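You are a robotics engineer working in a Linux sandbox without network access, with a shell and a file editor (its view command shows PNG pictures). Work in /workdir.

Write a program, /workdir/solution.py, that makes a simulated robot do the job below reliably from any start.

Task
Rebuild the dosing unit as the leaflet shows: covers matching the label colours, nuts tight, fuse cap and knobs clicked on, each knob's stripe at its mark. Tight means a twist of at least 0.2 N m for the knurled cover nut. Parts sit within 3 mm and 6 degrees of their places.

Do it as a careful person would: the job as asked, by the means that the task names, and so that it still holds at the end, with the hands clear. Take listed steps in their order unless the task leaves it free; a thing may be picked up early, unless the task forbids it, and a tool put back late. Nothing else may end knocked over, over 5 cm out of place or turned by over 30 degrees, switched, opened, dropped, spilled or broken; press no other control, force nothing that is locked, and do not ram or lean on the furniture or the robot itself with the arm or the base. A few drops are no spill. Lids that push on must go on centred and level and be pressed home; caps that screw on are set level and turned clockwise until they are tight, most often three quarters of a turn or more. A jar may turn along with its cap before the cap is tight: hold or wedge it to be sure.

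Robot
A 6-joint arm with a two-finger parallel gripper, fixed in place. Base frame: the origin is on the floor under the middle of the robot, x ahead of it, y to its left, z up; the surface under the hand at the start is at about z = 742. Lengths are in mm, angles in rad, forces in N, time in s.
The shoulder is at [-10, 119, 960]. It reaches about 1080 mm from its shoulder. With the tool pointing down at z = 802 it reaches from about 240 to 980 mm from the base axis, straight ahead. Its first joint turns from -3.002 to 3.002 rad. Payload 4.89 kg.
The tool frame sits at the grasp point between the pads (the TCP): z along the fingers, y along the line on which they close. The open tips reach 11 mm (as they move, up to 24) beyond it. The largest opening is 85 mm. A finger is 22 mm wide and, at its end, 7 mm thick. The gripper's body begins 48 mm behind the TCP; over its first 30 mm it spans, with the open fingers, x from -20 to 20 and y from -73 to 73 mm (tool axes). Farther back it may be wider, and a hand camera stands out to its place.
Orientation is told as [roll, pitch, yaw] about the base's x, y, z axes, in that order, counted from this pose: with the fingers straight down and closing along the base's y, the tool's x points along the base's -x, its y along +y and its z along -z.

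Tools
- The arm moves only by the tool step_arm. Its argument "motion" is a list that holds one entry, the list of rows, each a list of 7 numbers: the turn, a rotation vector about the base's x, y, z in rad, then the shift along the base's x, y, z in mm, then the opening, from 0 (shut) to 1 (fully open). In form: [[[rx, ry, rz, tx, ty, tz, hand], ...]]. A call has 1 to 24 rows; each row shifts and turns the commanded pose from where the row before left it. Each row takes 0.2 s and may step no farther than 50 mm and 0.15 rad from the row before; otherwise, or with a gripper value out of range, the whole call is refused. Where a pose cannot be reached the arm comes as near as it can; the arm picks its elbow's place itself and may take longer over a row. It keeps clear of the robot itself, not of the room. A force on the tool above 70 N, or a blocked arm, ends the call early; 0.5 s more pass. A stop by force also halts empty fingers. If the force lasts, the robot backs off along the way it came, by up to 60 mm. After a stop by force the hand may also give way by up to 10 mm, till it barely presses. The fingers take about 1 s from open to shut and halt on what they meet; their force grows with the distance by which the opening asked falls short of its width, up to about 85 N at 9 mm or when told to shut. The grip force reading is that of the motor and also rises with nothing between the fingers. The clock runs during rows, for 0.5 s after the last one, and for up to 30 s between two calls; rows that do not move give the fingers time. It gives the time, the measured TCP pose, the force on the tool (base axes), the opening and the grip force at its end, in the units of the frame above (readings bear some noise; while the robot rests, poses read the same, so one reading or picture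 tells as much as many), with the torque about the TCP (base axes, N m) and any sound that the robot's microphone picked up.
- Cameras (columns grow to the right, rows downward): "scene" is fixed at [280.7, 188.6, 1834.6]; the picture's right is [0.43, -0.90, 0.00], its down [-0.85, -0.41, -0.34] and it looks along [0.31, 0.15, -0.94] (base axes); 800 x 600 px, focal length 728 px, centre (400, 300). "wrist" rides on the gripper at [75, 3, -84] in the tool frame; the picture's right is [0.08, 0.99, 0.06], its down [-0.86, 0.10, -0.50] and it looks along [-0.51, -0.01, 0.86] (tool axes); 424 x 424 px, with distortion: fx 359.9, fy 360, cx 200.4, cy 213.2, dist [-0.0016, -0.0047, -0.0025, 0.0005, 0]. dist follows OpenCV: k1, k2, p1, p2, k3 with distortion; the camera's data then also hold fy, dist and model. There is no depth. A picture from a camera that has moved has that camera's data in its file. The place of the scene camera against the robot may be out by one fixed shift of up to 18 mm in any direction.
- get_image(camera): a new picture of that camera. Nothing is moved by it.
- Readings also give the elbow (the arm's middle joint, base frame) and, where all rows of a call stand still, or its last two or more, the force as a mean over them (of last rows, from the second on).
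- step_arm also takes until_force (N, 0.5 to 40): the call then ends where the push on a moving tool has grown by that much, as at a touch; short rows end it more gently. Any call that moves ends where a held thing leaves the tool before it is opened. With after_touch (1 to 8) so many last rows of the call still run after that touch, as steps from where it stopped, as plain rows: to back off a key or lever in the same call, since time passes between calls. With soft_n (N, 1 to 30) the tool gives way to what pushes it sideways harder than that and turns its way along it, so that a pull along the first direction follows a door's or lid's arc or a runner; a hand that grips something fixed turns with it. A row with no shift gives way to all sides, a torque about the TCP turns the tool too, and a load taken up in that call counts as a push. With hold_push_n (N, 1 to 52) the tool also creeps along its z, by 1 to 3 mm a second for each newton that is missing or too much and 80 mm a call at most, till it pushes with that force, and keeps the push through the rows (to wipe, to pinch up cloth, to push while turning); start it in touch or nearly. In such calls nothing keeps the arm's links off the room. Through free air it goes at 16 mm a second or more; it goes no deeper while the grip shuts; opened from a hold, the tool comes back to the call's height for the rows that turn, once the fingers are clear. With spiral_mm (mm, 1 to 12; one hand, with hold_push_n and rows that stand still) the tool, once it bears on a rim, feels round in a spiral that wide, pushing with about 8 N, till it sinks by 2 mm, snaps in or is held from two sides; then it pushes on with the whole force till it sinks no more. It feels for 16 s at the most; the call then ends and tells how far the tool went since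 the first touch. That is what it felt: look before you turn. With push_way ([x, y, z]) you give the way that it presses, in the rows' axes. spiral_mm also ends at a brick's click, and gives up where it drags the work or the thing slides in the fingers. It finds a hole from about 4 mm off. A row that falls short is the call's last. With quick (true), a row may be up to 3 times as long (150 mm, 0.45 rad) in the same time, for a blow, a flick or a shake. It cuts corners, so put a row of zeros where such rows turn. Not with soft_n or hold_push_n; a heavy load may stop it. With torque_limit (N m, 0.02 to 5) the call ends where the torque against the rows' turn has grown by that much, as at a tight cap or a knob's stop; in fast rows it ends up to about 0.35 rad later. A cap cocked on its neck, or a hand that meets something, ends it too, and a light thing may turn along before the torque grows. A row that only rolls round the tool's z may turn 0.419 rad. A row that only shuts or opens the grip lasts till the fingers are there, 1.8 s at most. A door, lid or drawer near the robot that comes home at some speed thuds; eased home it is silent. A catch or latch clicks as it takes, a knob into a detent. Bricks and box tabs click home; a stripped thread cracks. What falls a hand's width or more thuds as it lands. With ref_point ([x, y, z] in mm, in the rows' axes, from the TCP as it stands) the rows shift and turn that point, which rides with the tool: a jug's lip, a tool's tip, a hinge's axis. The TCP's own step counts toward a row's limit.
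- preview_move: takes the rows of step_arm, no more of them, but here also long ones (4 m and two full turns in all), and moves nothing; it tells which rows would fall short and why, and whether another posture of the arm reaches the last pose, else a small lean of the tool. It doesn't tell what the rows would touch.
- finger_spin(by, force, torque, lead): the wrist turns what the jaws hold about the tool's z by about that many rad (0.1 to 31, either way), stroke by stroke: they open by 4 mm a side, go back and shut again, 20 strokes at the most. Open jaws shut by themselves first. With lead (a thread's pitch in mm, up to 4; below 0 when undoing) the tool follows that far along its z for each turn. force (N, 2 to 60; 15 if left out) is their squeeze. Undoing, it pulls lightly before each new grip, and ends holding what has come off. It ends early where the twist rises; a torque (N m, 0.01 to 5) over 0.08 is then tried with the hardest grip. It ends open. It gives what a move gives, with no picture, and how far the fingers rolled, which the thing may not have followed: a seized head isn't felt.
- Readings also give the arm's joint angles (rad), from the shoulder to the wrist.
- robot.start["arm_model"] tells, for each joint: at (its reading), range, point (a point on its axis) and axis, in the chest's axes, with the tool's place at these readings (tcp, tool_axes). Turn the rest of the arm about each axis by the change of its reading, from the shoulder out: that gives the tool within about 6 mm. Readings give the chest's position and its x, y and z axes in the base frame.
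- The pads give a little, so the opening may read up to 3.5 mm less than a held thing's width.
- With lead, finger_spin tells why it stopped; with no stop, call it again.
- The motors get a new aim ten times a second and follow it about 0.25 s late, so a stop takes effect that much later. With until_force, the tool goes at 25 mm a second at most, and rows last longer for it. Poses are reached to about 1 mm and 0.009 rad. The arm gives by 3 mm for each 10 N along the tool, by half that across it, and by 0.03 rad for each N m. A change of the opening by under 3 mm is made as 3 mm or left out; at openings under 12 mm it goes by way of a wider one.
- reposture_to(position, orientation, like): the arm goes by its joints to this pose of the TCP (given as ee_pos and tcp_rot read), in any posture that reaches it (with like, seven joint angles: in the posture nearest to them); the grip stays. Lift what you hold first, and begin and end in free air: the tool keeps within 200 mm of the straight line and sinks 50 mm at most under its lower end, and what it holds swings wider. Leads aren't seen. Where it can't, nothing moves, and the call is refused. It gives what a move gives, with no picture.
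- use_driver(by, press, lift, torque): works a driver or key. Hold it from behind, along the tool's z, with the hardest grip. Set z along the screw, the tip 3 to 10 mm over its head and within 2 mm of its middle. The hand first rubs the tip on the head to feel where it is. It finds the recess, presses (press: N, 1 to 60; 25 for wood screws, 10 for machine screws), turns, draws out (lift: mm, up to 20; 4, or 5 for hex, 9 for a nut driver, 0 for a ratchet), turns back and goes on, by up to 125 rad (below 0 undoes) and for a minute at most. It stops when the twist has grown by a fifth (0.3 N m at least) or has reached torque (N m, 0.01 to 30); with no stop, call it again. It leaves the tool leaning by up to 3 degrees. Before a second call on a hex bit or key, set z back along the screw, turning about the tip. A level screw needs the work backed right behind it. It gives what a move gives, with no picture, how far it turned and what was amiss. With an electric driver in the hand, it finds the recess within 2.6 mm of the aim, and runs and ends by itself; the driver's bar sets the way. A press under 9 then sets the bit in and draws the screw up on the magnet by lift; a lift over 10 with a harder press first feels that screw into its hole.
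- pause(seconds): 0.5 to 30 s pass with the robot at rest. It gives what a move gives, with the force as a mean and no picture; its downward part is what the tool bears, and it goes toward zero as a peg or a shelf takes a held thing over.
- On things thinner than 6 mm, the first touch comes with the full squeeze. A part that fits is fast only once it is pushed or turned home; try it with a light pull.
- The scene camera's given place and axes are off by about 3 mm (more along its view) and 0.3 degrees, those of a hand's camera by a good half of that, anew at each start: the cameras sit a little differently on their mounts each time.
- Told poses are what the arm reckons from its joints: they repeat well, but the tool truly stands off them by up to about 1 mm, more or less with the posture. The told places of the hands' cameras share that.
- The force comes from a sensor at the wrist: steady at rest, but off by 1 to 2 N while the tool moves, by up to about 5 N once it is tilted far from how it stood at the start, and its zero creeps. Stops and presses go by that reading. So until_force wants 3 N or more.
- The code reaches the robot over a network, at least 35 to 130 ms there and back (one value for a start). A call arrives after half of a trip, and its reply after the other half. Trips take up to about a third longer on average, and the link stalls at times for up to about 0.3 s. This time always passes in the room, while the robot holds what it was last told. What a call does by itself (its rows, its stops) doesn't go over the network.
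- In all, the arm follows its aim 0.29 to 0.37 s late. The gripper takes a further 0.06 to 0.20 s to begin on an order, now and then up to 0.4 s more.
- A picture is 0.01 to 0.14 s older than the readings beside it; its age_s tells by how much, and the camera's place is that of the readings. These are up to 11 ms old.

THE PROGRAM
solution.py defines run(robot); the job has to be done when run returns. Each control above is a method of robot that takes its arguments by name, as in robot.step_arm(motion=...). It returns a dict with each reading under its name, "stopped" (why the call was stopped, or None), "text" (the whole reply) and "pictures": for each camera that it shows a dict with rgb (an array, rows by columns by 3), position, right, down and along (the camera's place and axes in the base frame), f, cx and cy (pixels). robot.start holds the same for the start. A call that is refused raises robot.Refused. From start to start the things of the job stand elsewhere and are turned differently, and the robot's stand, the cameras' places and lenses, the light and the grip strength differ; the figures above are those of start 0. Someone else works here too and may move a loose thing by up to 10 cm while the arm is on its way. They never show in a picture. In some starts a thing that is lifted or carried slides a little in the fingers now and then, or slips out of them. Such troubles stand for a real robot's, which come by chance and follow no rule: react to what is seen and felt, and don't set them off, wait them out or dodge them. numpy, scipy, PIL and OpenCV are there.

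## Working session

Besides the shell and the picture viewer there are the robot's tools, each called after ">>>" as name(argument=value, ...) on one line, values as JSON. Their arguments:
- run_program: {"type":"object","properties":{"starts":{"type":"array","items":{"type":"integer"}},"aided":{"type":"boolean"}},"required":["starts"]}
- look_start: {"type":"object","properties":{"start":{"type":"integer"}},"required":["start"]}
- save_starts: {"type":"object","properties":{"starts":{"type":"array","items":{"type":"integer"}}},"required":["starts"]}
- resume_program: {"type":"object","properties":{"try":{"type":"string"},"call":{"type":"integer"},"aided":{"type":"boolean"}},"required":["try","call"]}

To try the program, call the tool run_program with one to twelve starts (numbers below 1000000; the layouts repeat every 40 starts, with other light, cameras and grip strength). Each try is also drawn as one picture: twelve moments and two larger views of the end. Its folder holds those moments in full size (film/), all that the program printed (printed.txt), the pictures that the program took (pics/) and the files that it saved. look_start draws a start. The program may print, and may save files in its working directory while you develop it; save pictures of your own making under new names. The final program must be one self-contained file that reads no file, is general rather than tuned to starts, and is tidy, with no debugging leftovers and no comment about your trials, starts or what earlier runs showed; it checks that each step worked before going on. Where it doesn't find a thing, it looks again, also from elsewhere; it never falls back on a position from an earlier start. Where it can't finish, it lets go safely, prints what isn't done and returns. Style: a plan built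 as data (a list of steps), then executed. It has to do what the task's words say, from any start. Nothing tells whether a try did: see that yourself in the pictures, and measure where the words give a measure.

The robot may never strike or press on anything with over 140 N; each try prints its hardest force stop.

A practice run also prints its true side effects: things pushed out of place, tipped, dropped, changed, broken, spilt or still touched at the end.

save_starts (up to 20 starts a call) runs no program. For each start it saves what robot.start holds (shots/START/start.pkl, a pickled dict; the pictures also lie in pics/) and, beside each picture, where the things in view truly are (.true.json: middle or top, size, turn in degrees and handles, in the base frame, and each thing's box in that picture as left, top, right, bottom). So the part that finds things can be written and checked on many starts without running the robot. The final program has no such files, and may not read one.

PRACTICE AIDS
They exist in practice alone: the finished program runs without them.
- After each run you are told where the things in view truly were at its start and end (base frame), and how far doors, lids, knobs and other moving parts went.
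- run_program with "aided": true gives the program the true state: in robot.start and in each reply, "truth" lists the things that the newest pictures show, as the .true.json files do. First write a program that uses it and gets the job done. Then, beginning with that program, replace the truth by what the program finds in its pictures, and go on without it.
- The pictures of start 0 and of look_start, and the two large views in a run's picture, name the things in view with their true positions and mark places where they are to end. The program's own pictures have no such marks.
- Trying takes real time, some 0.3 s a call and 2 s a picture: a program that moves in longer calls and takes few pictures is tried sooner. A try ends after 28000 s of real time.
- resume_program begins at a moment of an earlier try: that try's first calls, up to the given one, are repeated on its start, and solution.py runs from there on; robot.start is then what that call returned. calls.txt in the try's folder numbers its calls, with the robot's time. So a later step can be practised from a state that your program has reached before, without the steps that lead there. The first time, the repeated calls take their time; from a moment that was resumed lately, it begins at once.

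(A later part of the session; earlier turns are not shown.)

View /workdir/v/a.png

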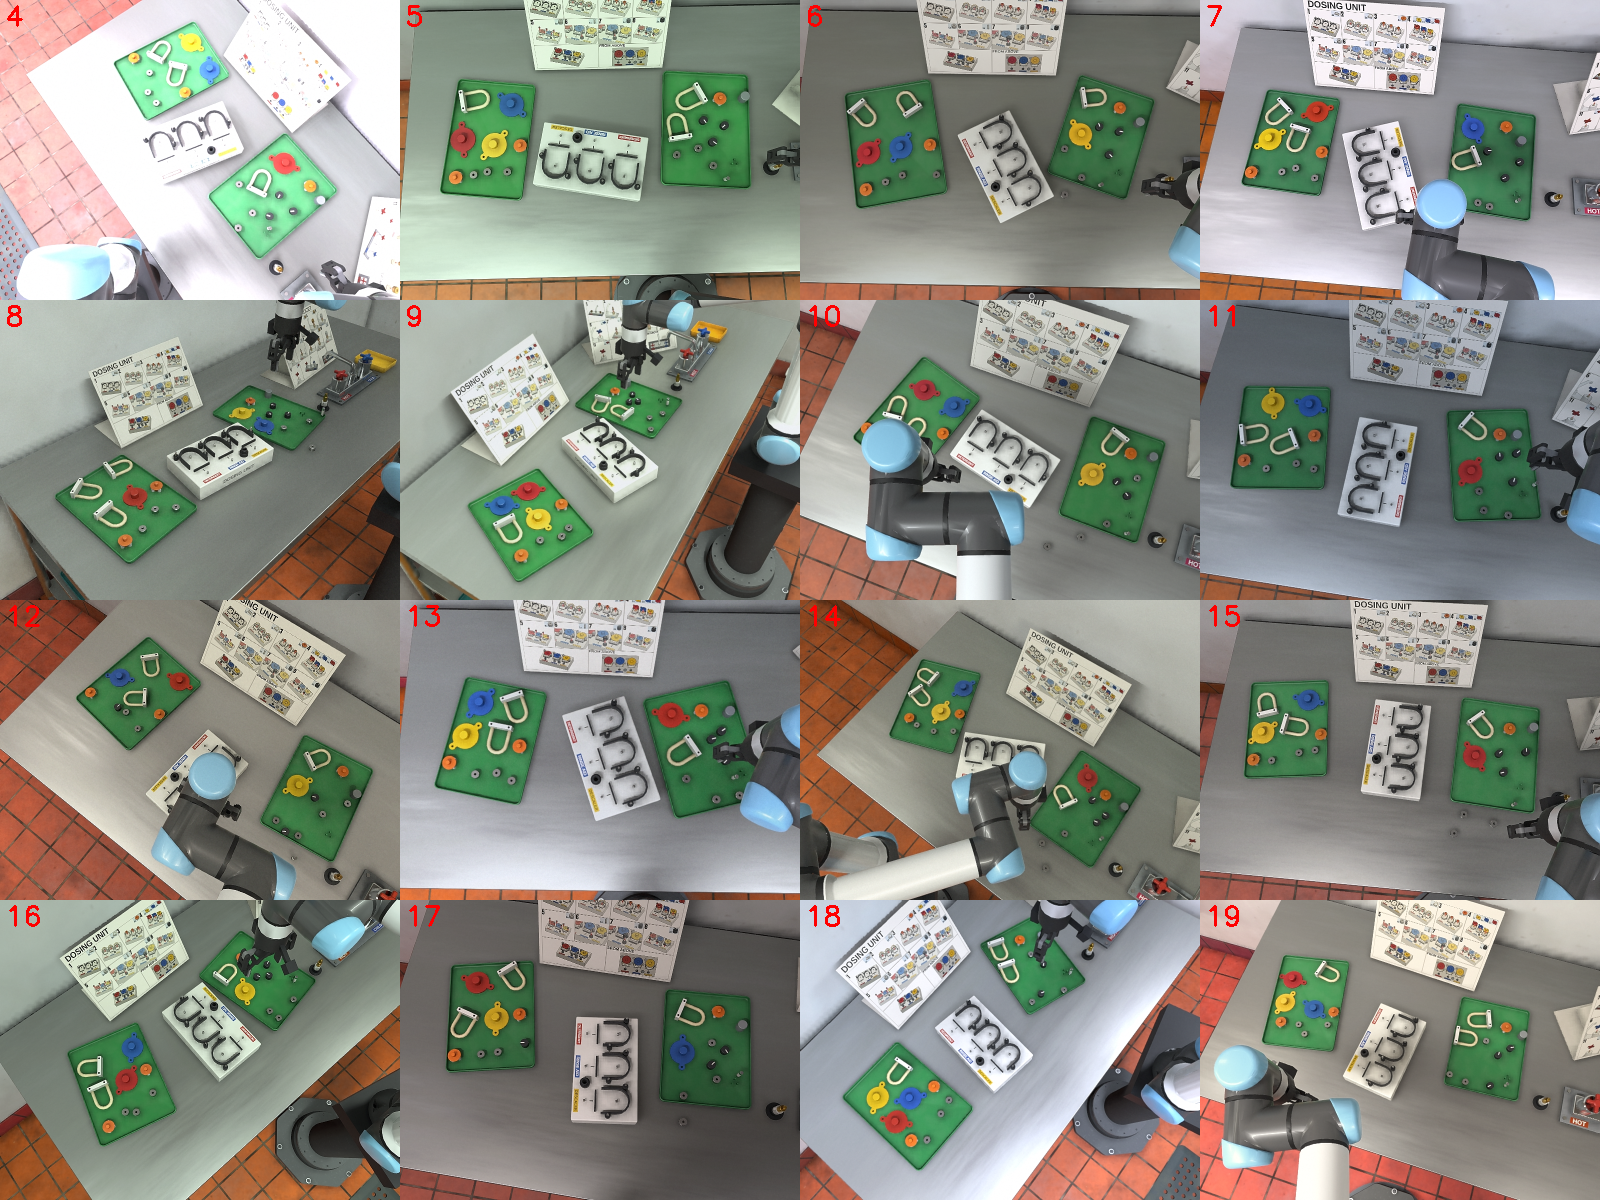

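View /workdir/v/b.png

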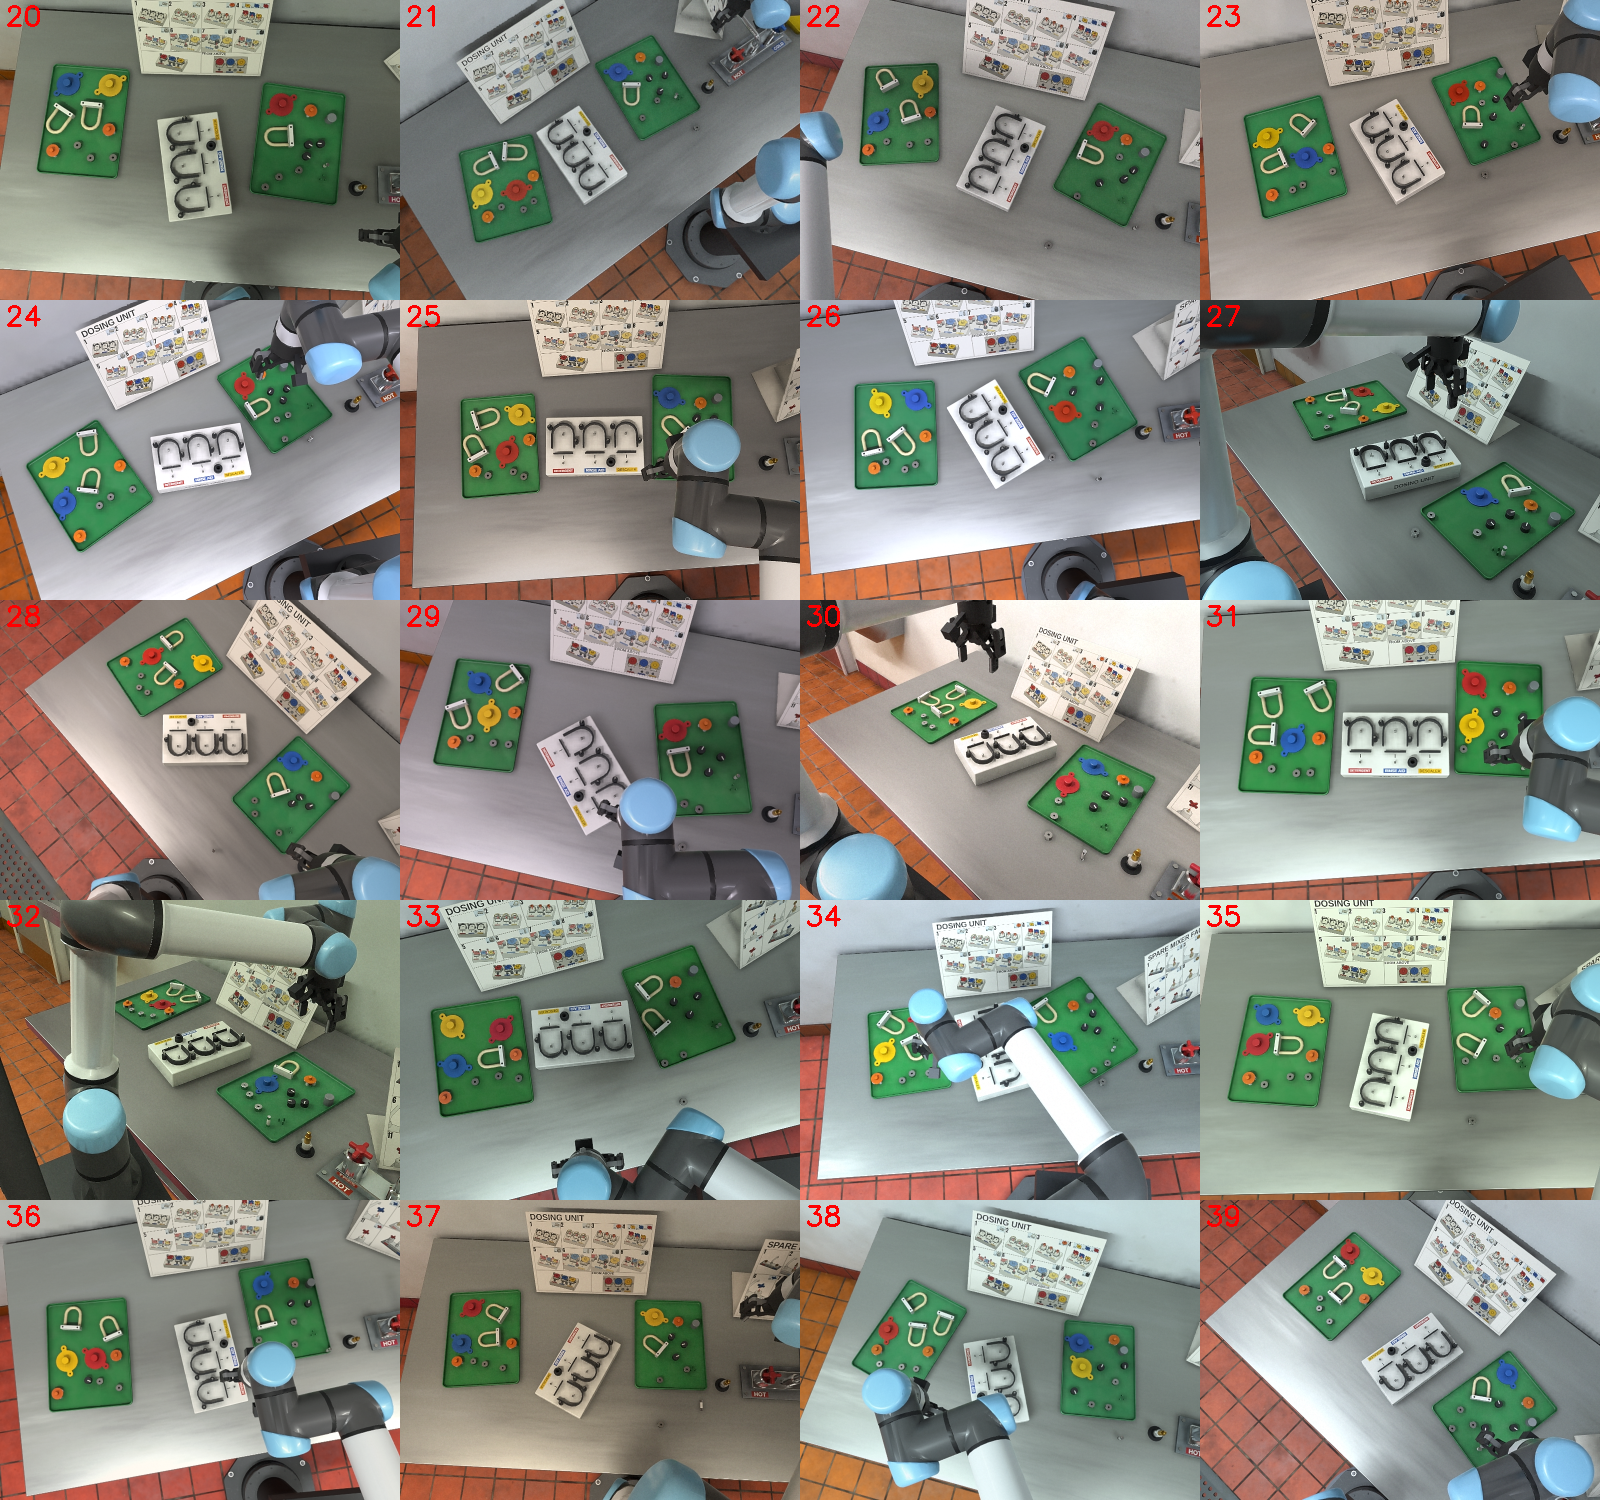

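```bash
cd /workdir && python3 -c "
import cv2, numpy as np, json, pickle
for i in range(40):
    t=json.load(open(f'shots/{i}/pics/000_scene.true.json'))['things']
    u=[x for x in t if 'unit' in x['name']][0]
    f=[x for x in t if 'fuse' in x['name']][0]
    far=[(x['name'].split()[-1],int(np.hypot(*x['centre'][:2]))) for x in t if np.hypot(*x['centre'][:2])>960]
    print(i,round(u['size'][0]/300,3),f['centre'],f['size'],f['tilt'],f['foot_top_z'][0]-u['foot_top_z'][0],far)
for i in (0,1,2,3):
    d=pickle.load(open(f'shots/{i}/start.pkl','rb'))
    print(d['arm_model'],d['chest position'],d['chest axes'],d['tcp_rot'])
for i in range(0,40,3):
    d=pickle.load(open(f'shots/{i}/start.pkl','rb'))
    p=d['pictures']['wrist']
    print(np.round(p['position']-d['ee_pos'],1),p['along'],p['right'],p['f'],p['cx'],p['cy'],p['dist'],p['rgb'].shape,d['tcp_rot'], d['pictures']['scene']['rgb'].shape, 'dist' in d['pictures']['scene'])
"
```

```text
0 0.97 [548.0, -94.0, 760.0] [10.0, 10.0, 37.0] 0 0.0 [('cover', 1001)]
1 0.927 [716.0, 9.0, 754.0] [10.0, 10.0, 35.0] 0 4.0 [('tube', 988), ('cover', 978), ('cover', 1071)]
2 0.937 [633.0, -86.0, 766.0] [10.0, 10.0, 36.0] 0 3.0 [('tube', 1054), ('cover', 984)]
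3 1.043 [461.0, -58.0, 755.0] [11.0, 11.0, 40.0] 0 4.0 [('cover', 960)]
4 1.05 [576.0, 24.0, 773.0] [11.0, 11.0, 40.0] 0 4.0 [('cover', 993)]
5 1.033 [495.0, 7.0, 755.0] [11.0, 11.0, 39.0] 0 5.0 [('tube', 1013)]
6 0.943 [661.0, -20.0, 752.0] [10.0, 10.0, 36.0] 0 4.0 [('tube', 1017), ('tube', 993)]
7 1.02 [648.0, -248.0, 756.0] [11.0, 11.0, 39.0] 0 4.0 [('cover', 1018), ('tube', 1066), ('cover', 997)]
8 1.013 [489.0, -264.0, 764.0] [10.0, 10.0, 38.0] 0 5.0 [('tube', 1036), ('tube', 976)]
9 1.01 [487.0, -67.0, 772.0] [10.0, 10.0, 38.0] 0 4.0 [('cover', 966)]
10 0.95 [472.0, -333.0, 770.0] [10.0, 10.0, 36.0] 0 4.0 []
11 0.96 [614.0, 9.0, 767.0] [10.0, 10.0, 37.0] 0 3.0 [('tube', 972), ('cover', 1025)]
12 0.927 [558.0, -142.0, 754.0] [10.0, 10.0, 35.0] 0 0.0 [('tube', 1061), ('cover', 1006), ('hub', 991), ('cover', 1033)]
13 1.047 [597.0, -149.0, 758.0] [11.0, 11.0, 40.0] 0 4.0 [('cover', 977)]
14 0.997 [720.0, 201.0, 767.0] [10.0, 10.0, 38.0] 0 4.0 []
15 0.99 [537.0, -180.0, 759.0] [10.0, 10.0, 38.0] 0 4.0 [('tube', 1106), ('tube', 979), ('hub', 973), ('cover', 1042), ('cover', 1029)]
16 1.033 [616.0, -6.0, 766.0] [11.0, 11.0, 39.0] 0 4.0 [('tube', 966), ('tube', 1036)]
17 0.95 [663.0, -352.0, 753.0] [10.0, 10.0, 36.0] 0 4.0 [('tube', 1009), ('cover', 1036)]
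18 0.963 [505.0, -191.0, 765.0] [10.0, 10.0, 37.0] 0 4.0 [('cover', 1003)]
19 0.927 [690.0, -222.0, 757.0] [10.0, 10.0, 35.0] 0 4.0 [('tube', 1000), ('cover', 1009)]
20 1.033 [597.0, -170.0, 759.0] [11.0, 11.0, 39.0] 0 4.0 [('cover', 1020)]
21 0.997 [552.0, -38.0, 773.0] [10.0, 10.0, 38.0] 0 4.0 [('tube', 994), ('cover', 980)]
22 0.937 [734.0, -118.0, 753.0] [10.0, 10.0, 36.0] 0 0.0 []
23 0.943 [536.0, -342.0, 760.0] [10.0, 10.0, 36.0] 0 4.0 []
24 0.94 [496.0, -3.0, 751.0] [10.0, 10.0, 36.0] 0 0.0 [('cover', 983)]
25 0.99 [627.0, -278.0, 768.0] [10.0, 10.0, 38.0] 0 4.0 [('tube', 977), ('tube', 1026), ('cover', 980)]
26 1.003 [483.0, -32.0, 754.0] [10.0, 10.0, 38.0] 0 0.0 [('cover', 979), ('tube', 983), ('cover', 1050)]
27 0.94 [554.0, 27.0, 757.0] [10.0, 10.0, 36.0] 0 3.0 [('tube', 972), ('cover', 1022)]
28 0.947 [392.0, -24.0, 766.0] [10.0, 10.0, 36.0] 0 0.0 [('tube', 1073), ('cover', 995), ('hub', 970), ('cover', 989)]
29 0.987 [629.0, 9.0, 771.0] [10.0, 10.0, 38.0] 0 4.0 [('tube', 997), ('tube', 1022), ('cover', 1064)]
30 0.943 [439.0, -223.0, 759.0] [10.0, 10.0, 36.0] 0 0.0 []
31 1.033 [586.0, -110.0, 755.0] [11.0, 11.0, 39.0] 0 5.0 [('tube', 1024), ('tube', 971)]
32 0.977 [507.0, -15.0, 770.0] [10.0, 10.0, 37.0] 0 4.0 [('tube', 1029), ('tube', 978), ('cover', 979)]
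33 0.943 [556.0, -5.0, 767.0] [10.0, 10.0, 36.0] 0 4.0 [('cover', 1021)]
34 1.043 [596.0, -123.0, 768.0] [11.0, 11.0, 40.0] 0 5.0 []
35 0.983 [566.0, -297.0, 754.0] [10.0, 10.0, 37.0] 0 4.0 [('cover', 980)]
36 0.96 [604.0, -112.0, 769.0] [10.0, 10.0, 36.0] 0 4.0 [('tube', 1065), ('cover', 983)]
37 0.947 [457.0, -80.0, 751.0] [10.0, 10.0, 36.0] 90 -1.0 [('cover', 1014)]
38 0.927 [545.0, -79.0, 762.0] [10.0, 10.0, 35.0] 0 0.0 [('cover', 985), ('tube', 1040)]
39 0.957 [518.0, -107.0, 755.0] [10.0, 10.0, 36.0] 0 4.0 [('tube', 960), ('cover', 1034)]
{'at': [0.52849, -0.18396, 0.0, 2.00521, 1.82143, 1.5701, 0.52918], 'range': [[-2.96706, 2.96706], [-1.65806, 1.95477], [0.0, 0.0], [0.03491, 2.86234], [-1.15192, 4.76475], [-2.96706, 2.96706], [-3.05433, 3.05433]], 'point': [[60.0, 0.0, 0.0], [-9.6, 119.2, 0.0], [-9.6, 119.2, 0.0], [-10.6, -33.1, 417.8], [317.3, 158.3, 320.7], [253.3, 268.0, 320.7], [339.6, 318.5, 220.7]], 'axis': [[0.0, 0.0, 1.0], [-0.5042, 0.8636, 0.0], [0.0, 0.0, 0.0], [-0.5042, 0.8636, 0.0], [0.5042, -0.8636, 0.0], [-0.8636, -0.5042, -0.0002], [-0.0002, 0.0008, -1.0]], 'slides': [False, False, False, False, False, False, False], 'tcp': [339.6, 318.6, 78.7], 'tool_axes': [[-1.0, 0.0008, 0.0002], [0.0008, 1.0, 0.0008], [-0.0002, 0.0008, -1.0]]} [-0.1, -0.0, 960.0] [[1.0, 0.0002, 0.0], [-0.0002, 1.0, 0.0], [0.0, 0.0, 1.0]] [0.0, 0.0, 0.0]
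{'at': [0.6805, 0.24679, 0.0, 1.52105, 1.76767, 1.57132, 0.6805], 'range': [[-2.96706, 2.96706], [-1.65806, 1.95477], [0.0, 0.0], [0.03491, 2.86234], [-1.15192, 4.76475], [-2.96706, 2.96706], [-3.05433, 3.05433]], 'point': [[60.0, 0.0, 0.0], [-26.8, 107.3, 0.0], [-26.8, 107.3, 0.0], [136.3, 70.8, 412.1], [435.1, 312.6, 335.4], [355.2, 411.3, 335.4], [432.9, 474.2, 235.4]], 'axis': [[0.0, 0.0, 1.0], [-0.6291, 0.7773, 0.0], [0.0, 0.0, 0.0], [-0.6291, 0.7773, 0.0], [0.6291, -0.7773, 0.0], [-0.7773, -0.6291, 0.0001], [0.0003, -0.0005, -1.0]], 'slides': [False, False, False, False, False, False, False], 'tcp': [433.0, 474.1, 93.4], 'tool_axes': [[-1.0, 0.0001, -0.0003], [0.0001, 1.0, -0.0005], [0.0003, -0.0005, -1.0]]} [-0.0, -0.0, 960.0] [[1.0, 0.0, 0.0], [0.0, 1.0, 0.0], [0.0, 0.0, 1.0]] [0.0, 0.0, 0.0]
{'at': [-1.04458, -0.28379, 0.0, 2.10173, 1.81881, 1.57097, -1.04528], 'range': [[-2.96706, 2.96706], [-1.65806, 1.95477], [0.0, 0.0], [0.03491, 2.86234], [-1.15192, 4.76475], [-2.96706, 2.96706], [-3.05433, 3.05433]], 'point': [[60.0, 0.0, 0.0], [179.3, 69.3, 0.0], [179.3, 69.3, 0.0], [6.3, 106.4, 408.0], [197.2, -222.3, 312.1], [307.0, -158.5, 312.1], [357.2, -245.0, 212.2]], 'axis': [[0.0, 0.0, 1.0], [0.8647, 0.5022, 0.0], [0.0, 0.0, 0.0], [0.8647, 0.5022, 0.0], [-0.8647, -0.5022, 0.0], [-0.5022, 0.8647, -0.0009], [0.0002, -0.0009, -1.0]], 'slides': [False, False, False, False, False, False, False], 'tcp': [357.3, -245.2, 70.2], 'tool_axes': [[-1.0, -0.0005, -0.0002], [-0.0005, 1.0, -0.0009], [0.0002, -0.0009, -1.0]]} [0.0, 0.1, 960.1] [[1.0, 0.0, 0.0], [0.0, 1.0, 0.0], [0.0, 0.0, 1.0]] [-0.001, 0.0, 0.0]
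{'at': [0.20822, 0.05306, 0.0, 1.88513, 1.93819, 1.5708, 0.20804], 'range': [[-2.96706, 2.96706], [-1.65806, 1.95477], [0.0, 0.0], [0.03491, 2.86234], [-1.15192, 4.76475], [-2.96706, 2.96706], [-3.05433, 3.05433]], 'point': [[60.0, 0.0, 0.0], [31.5, 135.0, 0.0], [31.5, 135.0, 0.0], [80.6, 11.5, 424.4], [438.5, 87.1, 283.6], [412.3, 211.4, 283.6], [510.1, 232.1, 183.6]], 'axis': [[0.0, 0.0, 1.0], [-0.2067, 0.9784, 0.0], [0.0, 0.0, 0.0], [-0.2067, 0.9784, 0.0], [0.2067, -0.9784, 0.0], [-0.9784, -0.2067, 0.0001], [-0.0001, 0.0, -1.0]], 'slides': [False, False, False, False, False, False, False], 'tcp': [510.1, 232.1, 41.5], 'tool_axes': [[-1.0, -0.0002, 0.0001], [-0.0002, 1.0, 0.0], [-0.0001, 0.0, -1.0]]} [-0.0, -0.0, 960.0] [[1.0, 0.0, 0.0], [0.0, 1.0, 0.0], [0.0, 0.0, 1.0]] [0.0, 0.0, 0.0]
[-73.9   2.3  84.1] [ 0.5054 -0.0085 -0.8628] [-0.0849  0.9946 -0.0595] 359.9 200.4 213.2 [-0.0016 -0.0047 -0.0025  0.0005  0.    ] (424, 424, 3) [0.0, 0.0, 0.0] (600, 800, 3) False
[-71.7   0.8  82.8] [ 0.4064 -0.0261 -0.9133] [-0.0054  0.9995 -0.031 ] 340.6 217.5 207.0 [-0.0099  0.0072  0.0007  0.001   0.    ] (424, 424, 3) [0.0, 0.0, 0.0] (600, 800, 3) False
[-73.6   1.8  85.2] [ 0.4747 -0.0649 -0.8778] [ 0.0731  0.9967 -0.0342] 364.9 206.2 209.8 [-0.0438  0.0038 -0.0005  0.0003  0.    ] (424, 424, 3) [0.0, 0.0, 0.0] (600, 800, 3) False
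[-77.9  -4.2  81.6] [ 0.487  -0.0549 -0.8717] [-0.0604  0.9935 -0.0963] 420.6 211.9 212.1 [-0.0123 -0.0028  0.0018 -0.0013  0.    ] (424, 424, 3) [0.0, 0.0, 0.0] (600, 800, 3) False
[-80.9  -2.5  84.7] [ 0.4322  0.0511 -0.9004] [-0.0935  0.9955  0.0117] 354.8 212.1 216.7 [-0.0428 -0.0058 -0.0009 -0.0004  0.    ] (424, 424, 3) [0.0, 0.0, 0.002] (600, 800, 3) False
[-71.7  -4.5  81.6] [ 0.3527  0.0509 -0.9344] [-0.0404  0.9984  0.0391] 335.9 211.1 214.6 [-0.0022 -0.0004 -0.0005 -0.0002  0.    ] (424, 424, 3) [0.0, 0.0, 0.0] (600, 800, 3) False
[-80.5   5.1  81.8] [ 0.3943  0.0255 -0.9186] [-0.0595  0.9982  0.0022] 352.3 213.8 212.7 [ 0.0214 -0.0006  0.0014 -0.0001  0.    ] (424, 424, 3) [0.0, 0.0, 0.0] (600, 800, 3) False
[-80.6  -4.1  85. ] [ 0.4717  0.0296 -0.8813] [-0.0701  0.9976 -0.004 ] 398.7 202.8 206.5 [-0.036   0.0134 -0.     -0.0016  0.    ] (424, 424, 3) [0.0, 0.0, 0.0] (600, 800, 3) False
[-73.4   3.6  81.1] [ 0.3667 -0.0184 -0.9301] [ 0.0058  0.9999 -0.0175] 380.4 206.3 205.8 [-0.0196  0.0112  0.0015  0.0009  0.    ] (424, 424, 3) [0.0, 0.0, 0.0] (600, 800, 3) False
[-74.1   1.   81.2] [ 0.4998  0.0315 -0.8656] [-0.0111  0.9995  0.0299] 403.3 214.8 214.6 [-0.0094  0.0057 -0.0005 -0.0013  0.    ] (424, 424, 3) [0.0, -0.002, 0.002] (600, 800, 3) False
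[-78.9   0.6  85.7] [ 0.4984  0.0329 -0.8663] [0.0655 0.9949 0.0755] 346.2 207.7 212.6 [0.007  0.0071 0.0004 0.0006 0.    ] (424, 424, 3) [0.0, 0.0, 0.0] (600, 800, 3) False
[-74.3  -3.7  85.1] [ 0.4977  0.0116 -0.8673] [0.0363 0.9988 0.0342] 417.9 199.3 204.6 [-0.0222  0.0137 -0.0018 -0.0016  0.    ] (424, 424, 3) [0.0, 0.0, 0.002] (600, 800, 3) False
[-70.9  -1.7  81.3] [ 0.3831 -0.0267 -0.9234] [ 0.0283  0.9995 -0.0171] 350.0 201.9 209.2 [-0.0042 -0.0052  0.0011 -0.0011  0.    ] (424, 424, 3) [0.0, 0.0, 0.0] (600, 800, 3) False
[-79.1   4.3  83.8] [ 0.35   -0.0335 -0.9362] [0.1036 0.9946 0.0031] 386.7 224.7 216.5 [ 0.0089 -0.0065  0.0013  0.0004  0.    ] (424, 424, 3) [0.0, 0.0, 0.002] (600, 800, 3) False
```

>>> look_start(start=24)

```text
time_s: 0.0
ee_pos: [580.8, 146.1, 1068.8]
tcp_rot: [0.0, 0.0, 0.0]
contact_force: [0.0, 0.0, 0.0]
moment: [0.0, 0.0, 0.0]
width: 85.3
grasp_force: 0.1
joint angles: [0.023, 0.091, 0.0, 1.665, 1.756, 1.571, 0.023]
elbow: [99.1, 8.1, 1383.1]
chest position: [0.0, 0.1, 960.0]
chest axes: [[1.0, 0.0, 0.0], [0.0, 1.0, 0.0], [0.0, 0.0, 1.0]]
pictures: runs/003_start24/pics/000_scene.png, runs/003_start24/pics/000_wrist.png
```

View /workdir/runs/003_start24/pics/000_scene.png

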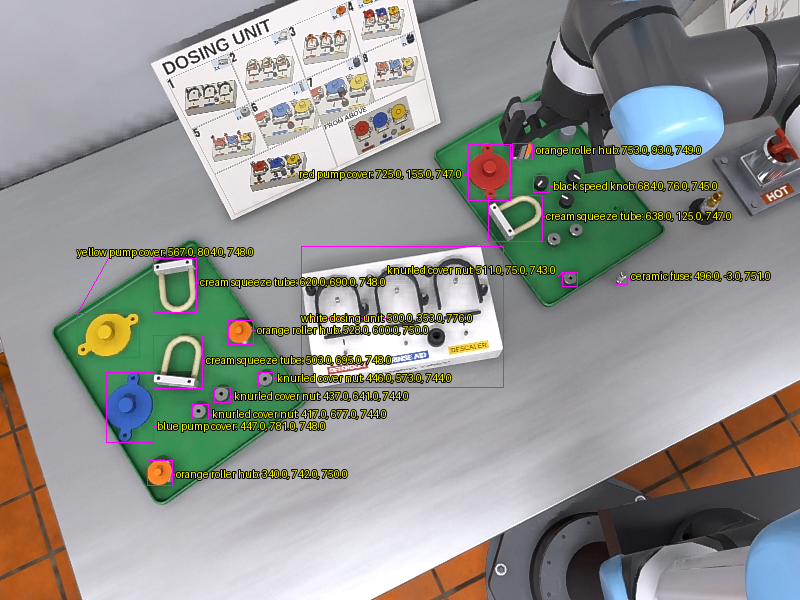

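>>> save_starts(starts=[40,41,42,55,77,117,157,197,80,120,95,135,44,84,237,277,64,104,70,72])

```text
shots/40: start.pkl, pics/000_scene.true.json, pics/000_wrist.true.json
shots/41: start.pkl, pics/000_scene.true.json, pics/000_wrist.true.json
shots/42: start.pkl, pics/000_scene.true.json, pics/000_wrist.true.json
shots/55: start.pkl, pics/000_scene.true.json, pics/000_wrist.true.json
shots/77: start.pkl, pics/000_scene.true.json, pics/000_wrist.true.json
shots/117: start.pkl, pics/000_scene.true.json, pics/000_wrist.true.json
shots/157: start.pkl, pics/000_scene.true.json, pics/000_wrist.true.json
shots/197: start.pkl, pics/000_scene.true.json, pics/000_wrist.true.json
shots/80: start.pkl, pics/000_scene.true.json, pics/000_wrist.true.json
shots/120: start.pkl, pics/000_scene.true.json, pics/000_wrist.true.json
shots/95: start.pkl, pics/000_scene.true.json, pics/000_wrist.true.json
shots/135: start.pkl, pics/000_scene.true.json, pics/000_wrist.true.json
shots/44: start.pkl, pics/000_scene.true.json, pics/000_wrist.true.json
shots/84: start.pkl, pics/000_scene.true.json, pics/000_wrist.true.json
shots/237: start.pkl, pics/000_scene.true.json, pics/000_wrist.true.json
shots/277: start.pkl, pics/000_scene.true.json, pics/000_wrist.true.json
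shots/64: start.pkl, pics/000_scene.true.json, pics/000_wrist.true.json
shots/104: start.pkl, pics/000_scene.true.json, pics/000_wrist.true.json
shots/70: start.pkl, pics/000_scene.true.json, pics/000_wrist.true.json
shots/72: start.pkl, pics/000_scene.true.json, pics/000_wrist.true.json
```

```bash
cd /workdir && python3 -c "
import cv2, numpy as np, json, pickle
for i in [0,40,80,120,37,77,117,157,197,237,277,15,55,95,135,4,44,84,24,64,104,30,70,32,72]:
    t=json.load(open(f'shots/{i}/pics/000_scene.true.json'))['things']
    d=pickle.load(open(f'shots/{i}/start.pkl','rb'))
    u=[x for x in t if 'unit' in x['name']][0]
    f=[x for x in t if 'fuse' in x['name']][0]
    far=[(x['name'].split()[-1],int(np.hypot(*x['centre'][:2]))) for x in t if np.hypot(*x['centre'][:2])>960]
    print(i,u['centre'],u['yaw'],round(u['size'][0]/300,3),f['centre'],f['tilt'],far,d['pictures']['scene']['position'],d['ee_pos'])
"
```

```text
0 [569.0, 346.0, 787.0] 67.0 0.97 [548.0, -94.0, 760.0] 0 [('cover', 1001)] [ 280.7  188.6 1834.6] [339.5, 318.6, 1038.9]Traceback (most recent call last):
  File "<string>", line 7, in <module>
    f=[x for x in t if 'fuse' in x['name']][0]
      ~~~~~~~~~~~~~~~~~~~~~~~~~~~~~~~~~~~~~^^^
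IndexError: list index out of range
```

```bash
cd /workdir && python3 -c "
import cv2, numpy as np, json, pickle
for i in [0,40,80,120,37,77,117,157,197,237,277,15,55,95,135,4,44,84,24,64,104,30,70,32,72]:
    t=json.load(open(f'shots/{i}/pics/000_scene.true.json'))['things']
    d=pickle.load(open(f'shots/{i}/start.pkl','rb'))
    u=[x for x in t if 'unit' in x['name']][0]
    f=[(x['name'],x['centre'],x['tilt']) for x in t if 'fuse' in x['name']]
    far=[(x['name'].split()[-1],int(np.hypot(*x['centre'][:2]))) for x in t if np.hypot(*x['centre'][:2])>960]
    print(i,u['centre'],u['yaw'],round(u['size'][0]/300,3),f,far,d['pictures']['scene']['position'],d['ee_pos'])
import glob
N={}
for g in glob.glob('shots/*/pics/*.true.json'):
    for x in json.load(open(g))['things']: N.setdefault(x['name'],(g,x))
for k,v in N.items(): print(k,v)
"
```

```text
0 [569.0, 346.0, 787.0] 67.0 0.97 [('ceramic fuse', [548.0, -94.0, 760.0], 0)] [('cover', 1001)] [ 280.7  188.6 1834.6] [339.5, 318.6, 1038.9]
40 [569.0, 346.0, 787.0] 67.0 0.97 [] [('cover', 1001)] [ 392.5  145.3 1853.9] [525.7, 194.8, 1014.5]
80 [569.0, 346.0, 787.0] 67.0 0.97 [('ceramic fuse', [548.0, -94.0, 760.0], 0)] [('cover', 1001)] [ 114.  -312.9 1457.6] [579.2, 171.9, 1112.5]
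120 [569.0, 346.0, 787.0] 67.0 0.97 [('ceramic fuse', [548.0, -94.0, 760.0], 0)] [('cover', 1001)] [ 296.9 -410.1 1451.3] [512.5, 291.3, 1047.4]
37 [485.0, 348.0, 790.0] 164.0 0.947 [('ceramic fuse', [457.0, -80.0, 751.0], 90)] [('cover', 1014)] [ 242.   223.  1830.4] [632.8, -105.8, 1100.8]
77 [485.0, 348.0, 790.0] 164.0 0.947 [('ceramic fuse', [383.0, -87.0, 751.0], 90)] [('cover', 1014)] [ 232.8  418.6 1857.4] [192.6, 425.9, 1086.8]
117 [485.0, 348.0, 790.0] 164.0 0.947 [('ceramic fuse', [382.0, -119.0, 751.0], 90)] [('cover', 1014)] [ 298.3  342.6 1869.9] [535.8, -156.4, 1028.5]
157 [485.0, 348.0, 790.0] 164.0 0.947 [('ceramic fuse', [386.0, -96.0, 751.0], 90)] [('cover', 1014)] [ 148.1  430.5 1810.4] [564.0, -117.3, 1076.5]
197 [485.0, 348.0, 790.0] 164.0 0.947 [('ceramic fuse', [451.0, -82.0, 751.0], 90)] [('cover', 1014)] [ 314.7  185.9 1841.8] [282.2, 476.6, 1070.9]
237 [485.0, 348.0, 790.0] 164.0 0.947 [('ceramic fuse', [451.0, -68.0, 751.0], 90)] [('cover', 1014)] [ 191.3  275.7 1824.1] [528.3, -44.1, 1112.6]
277 [485.0, 348.0, 790.0] 164.0 0.947 [('ceramic fuse', [238.0, -113.0, 751.0], 90)] [('cover', 1014)] [  37.8  211.1 2200.2] [516.4, -136.2, 1100.3]
15 [744.0, 151.0, 782.0] 166.0 0.99 [('ceramic fuse', [537.0, -180.0, 759.0], 0)] [('tube', 1106), ('tube', 979), ('hub', 973), ('cover', 1042), ('cover', 1029)] [ 463.9  162.2 1842.2] [456.3, -117.6, 1075.2]
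55 [744.0, 151.0, 782.0] 166.0 0.99 [('ceramic fuse', [537.0, -180.0, 759.0], 0)] [('tube', 1106), ('tube', 979), ('hub', 973), ('cover', 1042), ('cover', 1029)] [ 534.3  802.  1620.2] [612.1, 71.8, 1035.2]
95 [744.0, 151.0, 782.0] 166.0 0.99 [('ceramic fuse', [537.0, -180.0, 759.0], 0)] [('tube', 1106), ('tube', 979), ('hub', 973), ('cover', 1042), ('cover', 1030)] [ 523.   345.  1842.5] [559.5, 35.7, 1102.8]
135 [744.0, 151.0, 782.0] 166.0 0.99 [('ceramic fuse', [537.0, -180.0, 759.0], 0)] [('tube', 1106), ('tube', 979), ('hub', 973), ('cover', 1042), ('cover', 1030)] [ 487.9  169.2 1885.2] [347.1, 259.3, 1102.5]
4 [456.0, 396.0, 797.0] -2.0 1.05 [('ceramic fuse', [576.0, 24.0, 773.0], 0)] [('cover', 993)] [ 362.6  130.5 1859.1] [582.5, -129.0, 1113.5]
44 [456.0, 396.0, 797.0] -2.0 1.05 [('ceramic fuse', [576.0, 24.0, 773.0], 0)] [('cover', 993)] [ 360.5   65.  1827.7] [450.5, 210.8, 1027.1]
84 [456.0, 396.0, 797.0] -2.0 1.05 [('ceramic fuse', [576.0, 24.0, 773.0], 0)] [('cover', 993)] [ 229.6  450.5 1860. ] [542.4, 140.5, 1108.0]
24 [500.0, 353.0, 776.0] -92.0 0.94 [('ceramic fuse', [496.0, -3.0, 751.0], 0)] [('cover', 983)] [ 175.9  419.4 1805.5] [580.8, 146.1, 1068.8]
64 [500.0, 353.0, 776.0] -92.0 0.94 [('ceramic fuse', [496.0, -3.0, 751.0], 0)] [('cover', 983)] [ 275.   444.3 1835.9] [615.2, 40.1, 999.8]
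104 [500.0, 353.0, 776.0] -92.0 0.94 [] [('cover', 983)] [ 331.5  282.7 1844.1] [415.0, 357.5, 1094.8]
30 [627.0, 145.0, 784.0] 153.0 0.943 [('ceramic fuse', [439.0, -223.0, 759.0], 0)] [] [  -8.9 -295.3 1467.6] [536.0, 162.8, 1102.3]
70 [627.0, 145.0, 784.0] 153.0 0.943 [('ceramic fuse', [439.0, -223.0, 759.0], 0)] [] [ 360.   -40.  1811.4] [353.1, 364.1, 1106.9]
32 [507.0, 346.0, 793.0] 180.0 0.977 [('ceramic fuse', [507.0, -15.0, 770.0], 0)] [('tube', 1029), ('tube', 978), ('cover', 979)] [ -51.2 -588.2 1581.3] [627.9, -4.7, 1048.4]
72 [507.0, 346.0, 793.0] 180.0 0.977 [('ceramic fuse', [507.0, -15.0, 770.0], 0)] [('tube', 1029), ('tube', 978), ('cover', 979)] [  27.6 1012.5 1976.4] [548.2, 115.2, 1016.7]
white dosing unit ('shots/3/pics/000_wrist.true.json', {'name': 'white dosing unit', 'centre': [465.0, 355.0, 779.0], 'size': [313.0, 188.0, 96.0], 'yaw': -11.0, 'tilt': 0, 'foot_top_z': [731.0, 827.0], 'box': [226, -11, 436, 272]})
cream squeeze tube ('shots/3/pics/000_wrist.true.json', {'name': 'cream squeeze tube', 'centre': [430.0, 790.0, 746.0], 'size': [69.0, 91.0, 27.0], 'yaw': -60.0, 'tilt': 0, 'foot_top_z': [732.0, 760.0]})
orange roller hub ('shots/3/pics/000_wrist.true.json', {'name': 'orange roller hub', 'centre': [484.0, 636.0, 749.0], 'size': [41.0, 41.0, 28.0], 'yaw': -171.0, 'tilt': 0, 'foot_top_z': [734.0, 763.0]})
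red pump cover ('shots/3/pics/000_wrist.true.json', {'name': 'red pump cover', 'centre': [535.0, 798.0, 746.0], 'size': [102.0, 75.0, 23.0], 'yaw': -17.0, 'tilt': 0, 'foot_top_z': [734.0, 757.0]})
blue pump cover ('shots/3/pics/000_wrist.true.json', {'name': 'blue pump cover', 'centre': [596.0, 698.0, 746.0], 'size': [102.0, 75.0, 23.0], 'yaw': 106.0, 'tilt': 0, 'foot_top_z': [734.0, 757.0]})
yellow pump cover ('shots/3/pics/000_wrist.true.json', {'name': 'yellow pump cover', 'centre': [598.0, 142.0, 746.0], 'size': [102.0, 75.0, 23.0], 'yaw': 40.0, 'tilt': 0, 'foot_top_z': [735.0, 758.0], 'box': [109, 162, 179, 257]})
ceramic fuse ('shots/3/pics/000_wrist.true.json', {'name': 'ceramic fuse', 'centre': [461.0, -58.0, 755.0], 'size': [11.0, 11.0, 40.0], 'yaw': -26.0, 'tilt': 0, 'foot_top_z': [735.0, 775.0]})
knurled cover nut ('shots/3/pics/000_wrist.true.json', {'name': 'knurled cover nut', 'centre': [358.0, 731.0, 742.0], 'size': [21.0, 21.0, 15.0], 'yaw': 63.0, 'tilt': 0, 'foot_top_z': [734.0, 749.0]})
black speed knob ('shots/3/pics/000_wrist.true.json', {'name': 'black speed knob', 'centre': [625.0, 77.0, 744.0], 'size': [25.0, 25.0, 18.0], 'yaw': -110.0, 'tilt': 0, 'foot_top_z': [735.0, 753.0], 'box': [75, 221, 103, 248]})
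```

```bash
cd /workdir && mkdir -p dev && cat > dev/base.py <<'EOF'
import numpy as np, cv2, pickle, time
from scipy.spatial.transform import Rotation as Rot
R0 = np.diag([-1., 1., -1.])
def rz(a): return Rot.from_rotvec([0, 0, a]).as_matrix()
def rv(v): return Rot.from_rotvec(v).as_matrix()
def pose_of(r): return np.array(r['ee_pos'], float), Rot.from_euler('xyz', r['tcp_rot']).as_matrix() @ R0
class Arm:
    def __init__(s, robot):
        s.r = robot; s.last = robot.start; s.p, s.R = pose_of(robot.start); s.hand = min(1., robot.start['width'] / 85); s.shots = []
    def rows(s, p, R, step=45., turn=.14, hand=None):
        d = np.asarray(p, float) - s.p; w = Rot.from_matrix(R @ s.R.T).as_rotvec()
        n = max(1, int(np.ceil(max(np.linalg.norm(d) / step, np.linalg.norm(w) / turn))))
        return [[*(w / n), *(d / n), s.hand]] * n
    def go(s, p, R=None, step=45., turn=.14, hand=None, still=0, **kw):
        R = s.R if R is None else R
        if hand is not None: s.hand = hand / 85
        rows = s.rows(p, R, step, turn) + [[0] * 6 + [s.hand]] * still
        for i in range(0, len(rows), 24):
            s.last = s.r.step_arm(motion=[[[float(x) for x in r] for r in rows[i:i + 24]]], **kw)
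            if s.last['stopped']:
                s.p, s.R = pose_of(s.last); return s.last
        s.p, s.R = np.array(p, float), R
        return s.last
    def grip(s, w):
        return s.go(s.p, hand=w)
    def show(s, tag=''):
        r = s.last
        print(tag, 't', r['time_s'], 'cmd', np.round(s.p, 1), 'ee', r['ee_pos'], r['tcp_rot'], 'F', r['contact_force'], 'M', r['moment'], 'w', r['width'], r['grasp_force'], r['stopped'], {k: v for k, v in r.items() if k not in KNOWN})
    def shot(s, tag, cam='wrist'):
        r = s.r.get_image(camera=cam)
        s.shots.append(dict(tag=tag, pic=r['pictures'][cam], truth=r.get('truth'), ee=s.last['ee_pos'], rot=s.last['tcp_rot'], q=s.last['joint angles'], width=s.last['width']))
        return r
    def save(s):
        pickle.dump(s.shots, open('shots.pkl', 'wb'))
KNOWN = {'time_s','ee_pos','tcp_rot','contact_force','moment','width','grasp_force','stopped','text','pictures','joint angles','elbow','chest position','chest axes','truth','arm_model'}
EOF
cat > dev/e1.py <<'EOF'
def run(robot):
    a = Arm(robot)
    T = robot.start['truth']
    print(type(T)); print(T)
    pic = robot.start['pictures']['wrist']
    cam_t = a.R.T @ (pic['position'] - a.p); along_t = a.R.T @ pic['along']
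    things = T if isinstance(T, list) else T['things']
    u = [t for t in things if 'unit' in t['name']][0]
    uc = np.array(u['centre']); yaw = np.radians(u['yaw']); top = u['foot_top_z'][1]
    def look(tag, target, dist, R):
        p = np.asarray(target) - dist * (R @ along_t) - R @ cam_t
        a.go(p, R, still=2); a.show(tag); r = a.shot(tag); return r
    tilt = np.arccos(along_t[2])
    def down(y, frac=1): return rz(y) @ rv([0, tilt * frac, 0]) @ R0
    r = look('unit_top', uc + [0, 0, 20], 340, down(yaw - np.pi / 2))
    print(r['text']); print(r.keys()); print(a.last['text']); print(a.last.keys(), a.last['pictures'].keys())
    for x in (-90, 0, 90):
        for y in (30, -40):
            look(f'unit_{x}_{y}', uc + rz(yaw) @ [x, y, 20], 170, down(yaw - np.pi / 2))
    for dy in (0, 1.57, 3.14):
        for x, y in ((0, 25), (40, -45)):
            look(f'obl_{dy}_{x}', uc + rz(yaw) @ [x, y, 20], 175, down(yaw - np.pi / 2 + dy, -.6))
    a.go([500, 350, 1000], down(0.5, 0))
    seen = set()
    for t in things:
        c = np.array(t['centre'])
        if 'unit' in t['name'] or np.hypot(*c[:2]) > 940 or t['name'] in seen: continue
        seen.add(t['name'])
        y = np.arctan2(c[1], c[0])
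        a.go([*a.p[:2], 930]); a.go([*c[:2], 930], down(y, 0))
        look(t['name'] + ' top', c, 150, down(y))
        look(t['name'] + ' obl', c, 150, down(y, 0))
        look(t['name'] + ' side', c, 165, down(y + (0.8 if c[1] > 300 else 0)*-1, -.7))
    a.go([*a.p[:2], 930]); 
    look('tray_r', [720, 0, 746], 330, down(0))
    look('cap', [822, -60, 755], 150, down(0, 0))
    look('stand', [640, -60, 755], 150, down(0, 0))
    a.go([500, 250, 1050], down(0.4, 0))
    a.shot('scene', 'scene')
    for k, tg in enumerate(([840, 420, 920], [890, 290, 920], [820, 400, 850], [860, 290, 850], [780, 380, 790], [820, 280, 790])):
        look(f'leaflet{k}', tg, 250, down(0.3, -1.0))
    a.save()
EOF
cat dev/base.py dev/e1.py > solution.py
```

```text
(no output)
```

>>> run_program(starts=[0], aided=true)

```text
start 0: the program ran to its end; ended at 124 s after 96 calls; force stops 0; side effects: none; picture: runs/005_start0/film.png
truly, at the start (base frame, mm): white dosing unit middle [569.0, 346.0, 787.0], turned 67.0 degrees; cream squeeze tube middle [781.0, 129.0, 756.0], turned 43.0 degrees; orange roller hub middle [569.0, 561.0, 759.0], turned -30.0 degrees; red pump cover middle [692.0, 624.0, 757.0], turned 149.0 degrees; cream squeeze tube middle [566.0, 635.0, 757.0], turned -162.0 degrees; orange roller hub middle [451.0, 752.0, 759.0], turned -56.0 degrees; blue pump cover middle [585.0, 759.0, 757.0], turned 27.0 degrees; cream squeeze tube middle [710.0, 78.0, 756.0], turned -73.0 degrees; orange roller hub middle [834.0, 32.0, 759.0], turned 54.0 degrees; yellow pump cover middle [683.0, 733.0, 757.0], turned -120.0 degrees; ceramic fuse middle [548.0, -94.0, 760.0], turned 4.0 degrees; knurled cover nut middle [478.0, 677.0, 753.0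], turned -57.0 degrees; knurled cover nut middle [473.0, 617.0, 753.0], turned -80.0 degrees; black speed knob middle [738.0, 12.0, 754.0], turned -103.0 degrees; knurled cover nut middle [482.0, 576.0, 753.0], turned -21.0 degrees; knurled cover nut middle [566.0, 98.0, 753.0], turned 152.0 degrees
truly, at the end (base frame, mm): white dosing unit middle [569.0, 346.0, 787.0], turned 68.0 degrees; cream squeeze tube middle [781.0, 129.0, 756.0], turned 43.0 degrees; orange roller hub middle [569.0, 561.0, 759.0], turned -30.0 degrees; red pump cover middle [692.0, 624.0, 757.0], turned 149.0 degrees; cream squeeze tube middle [566.0, 635.0, 757.0], turned -162.0 degrees; orange roller hub middle [451.0, 752.0, 759.0], turned -56.0 degrees; blue pump cover middle [585.0, 759.0, 757.0], turned 27.0 degrees; cream squeeze tube middle [710.0, 78.0, 756.0], turned -73.0 degrees; orange roller hub middle [834.0, 32.0, 759.0], turned 54.0 degrees; yellow pump cover middle [683.0, 733.0, 757.0], turned -120.0 degrees; ceramic fuse middle [548.0, -94.0, 760.0], turned 4.0 degrees; knurled cover nut middle [478.0, 677.0, 753.0], turned -57.0 degrees; knurled cover nut middle [473.0, 617.0, 753.0], turned -80.0 degrees; black speed knob middle [738.0, 12.0, 754.0], turned -103.0 degrees; knurled cover nut middle [482.0, 576.0, 753.0], turned -21.0 degrees; black speed knob middle [717.0, -25.0, 754.0], turned 52.0 degrees
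-2.793]}
black speed knob side t 100.5 cmd [708.1  10.6 804.9] ee [692.9, -2.2, 924.1] [0.0, -0.855, 0.014] F [-1.9, 0.6, -1.6] M [0.0, -0.47, -0.04] w 85.2 0.0 None {'mean force': [-1.93, 0.88, -0.68], "joints allow a turn about the tool's z of": [3.142, -2.793]}
tray_r t 104.5 cmd [7.413e+02 5.000e-01 9.661e+02] ee [725.6, -12.1, 1085.4] [-0.002, 0.045, -0.005] F [-0.2, -0.5, 0.1] M [0.06, -0.05, -0.01] w 85.2 0.1 None {'mean force': [-0.72, -0.35, 0.24], "joints allow a turn about the tool's z of": [3.142, -2.793]}
cap t 106.7 cmd [820.1 -61.  800.3] ee [804.5, -73.6, 919.9] [0.002, -0.48, -0.003] F [-1.7, 0.4, -1.2] M [-0.01, -0.33, -0.05] w 85.2 0.0 None {'mean force': [-0.91, 0.29, -0.62], "joints allow a turn about the tool's z of": [3.316, -2.618]}
stand t 108.9 cmd [638.1 -61.  800.3] ee [622.6, -73.5, 920.1] [0.002, -0.48, -0.003] F [-1.0, 0.5, -0.7] M [0.0, -0.24, -0.04] w 85.2 0.0 None {'mean force': [-1.9, 0.52, -0.86], "joints allow a turn about the tool's z of": [3.316, -2.618]}
leaflet0 t 114.4 cmd [ 733.3  386.8 1007. ] ee [717.5, 373.6, 1127.4] [0.007, -1.012, 0.291] F [-2.4, 0.8, -1.9] M [0.04, -0.49, -0.17] w 85.2 0.1 None {'mean force': [-1.82, 1.13, -0.83], "joints allow a turn about the tool's z of": [2.967, -2.967]}
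leaflet1 t 116.4 cmd [ 783.3  256.8 1007. ] ee [767.9, 243.7, 1127.4] [0.007, -1.012, 0.291] F [-2.8, 1.2, -1.4] M [-0.01, -0.48, -0.24] w 85.2 0.1 None {'mean force': [-2.73, 0.76, -1.37], "joints allow a turn about the tool's z of": [3.142, -2.793]}
leaflet2 t 118.4 cmd [713.3 366.8 937. ] ee [697.7, 354.0, 1057.1] [0.007, -1.012, 0.291] F [-2.0, 0.2, -1.4] M [0.11, -0.4, -0.11] w 85.2 0.0 None {'mean force': [-2.23, 0.62, -1.57], "joints allow a turn about the tool's z of": [2.967, -2.967]}
leaflet3 t 120.3 cmd [753.3 256.8 937. ] ee [737.4, 243.4, 1057.5] [0.007, -1.012, 0.291] F [-2.0, 1.9, -1.4] M [-0.04, -0.4, -0.3] w 85.2 0.1 None {'mean force': [-1.76, 1.36, -1.38], "joints allow a turn about the tool's z of": [3.142, -2.967]}
leaflet4 t 122.1 cmd [673.3 346.8 877. ] ee [657.1, 334.0, 997.3] [0.007, -1.012, 0.291] F [-1.2, 0.2, -1.5] M [0.08, -0.35, -0.06] w 85.2 0.0 None {'mean force': [-1.94, 0.54, -1.12], "joints allow a turn about the tool's z of": [2.967, -2.967]}
leaflet5 t 123.9 cmd [713.3 246.8 877. ] ee [697.5, 233.7, 997.5] [0.007, -1.012, 0.291] F [-3.0, 2.1, -0.8] M [-0.09, -0.4, -0.37] w 85.2 0.0 None {'mean force': [-2.57, 1.43, -0.99], "joints allow a turn about the tool's z of": [3.142, -2.793]}
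```

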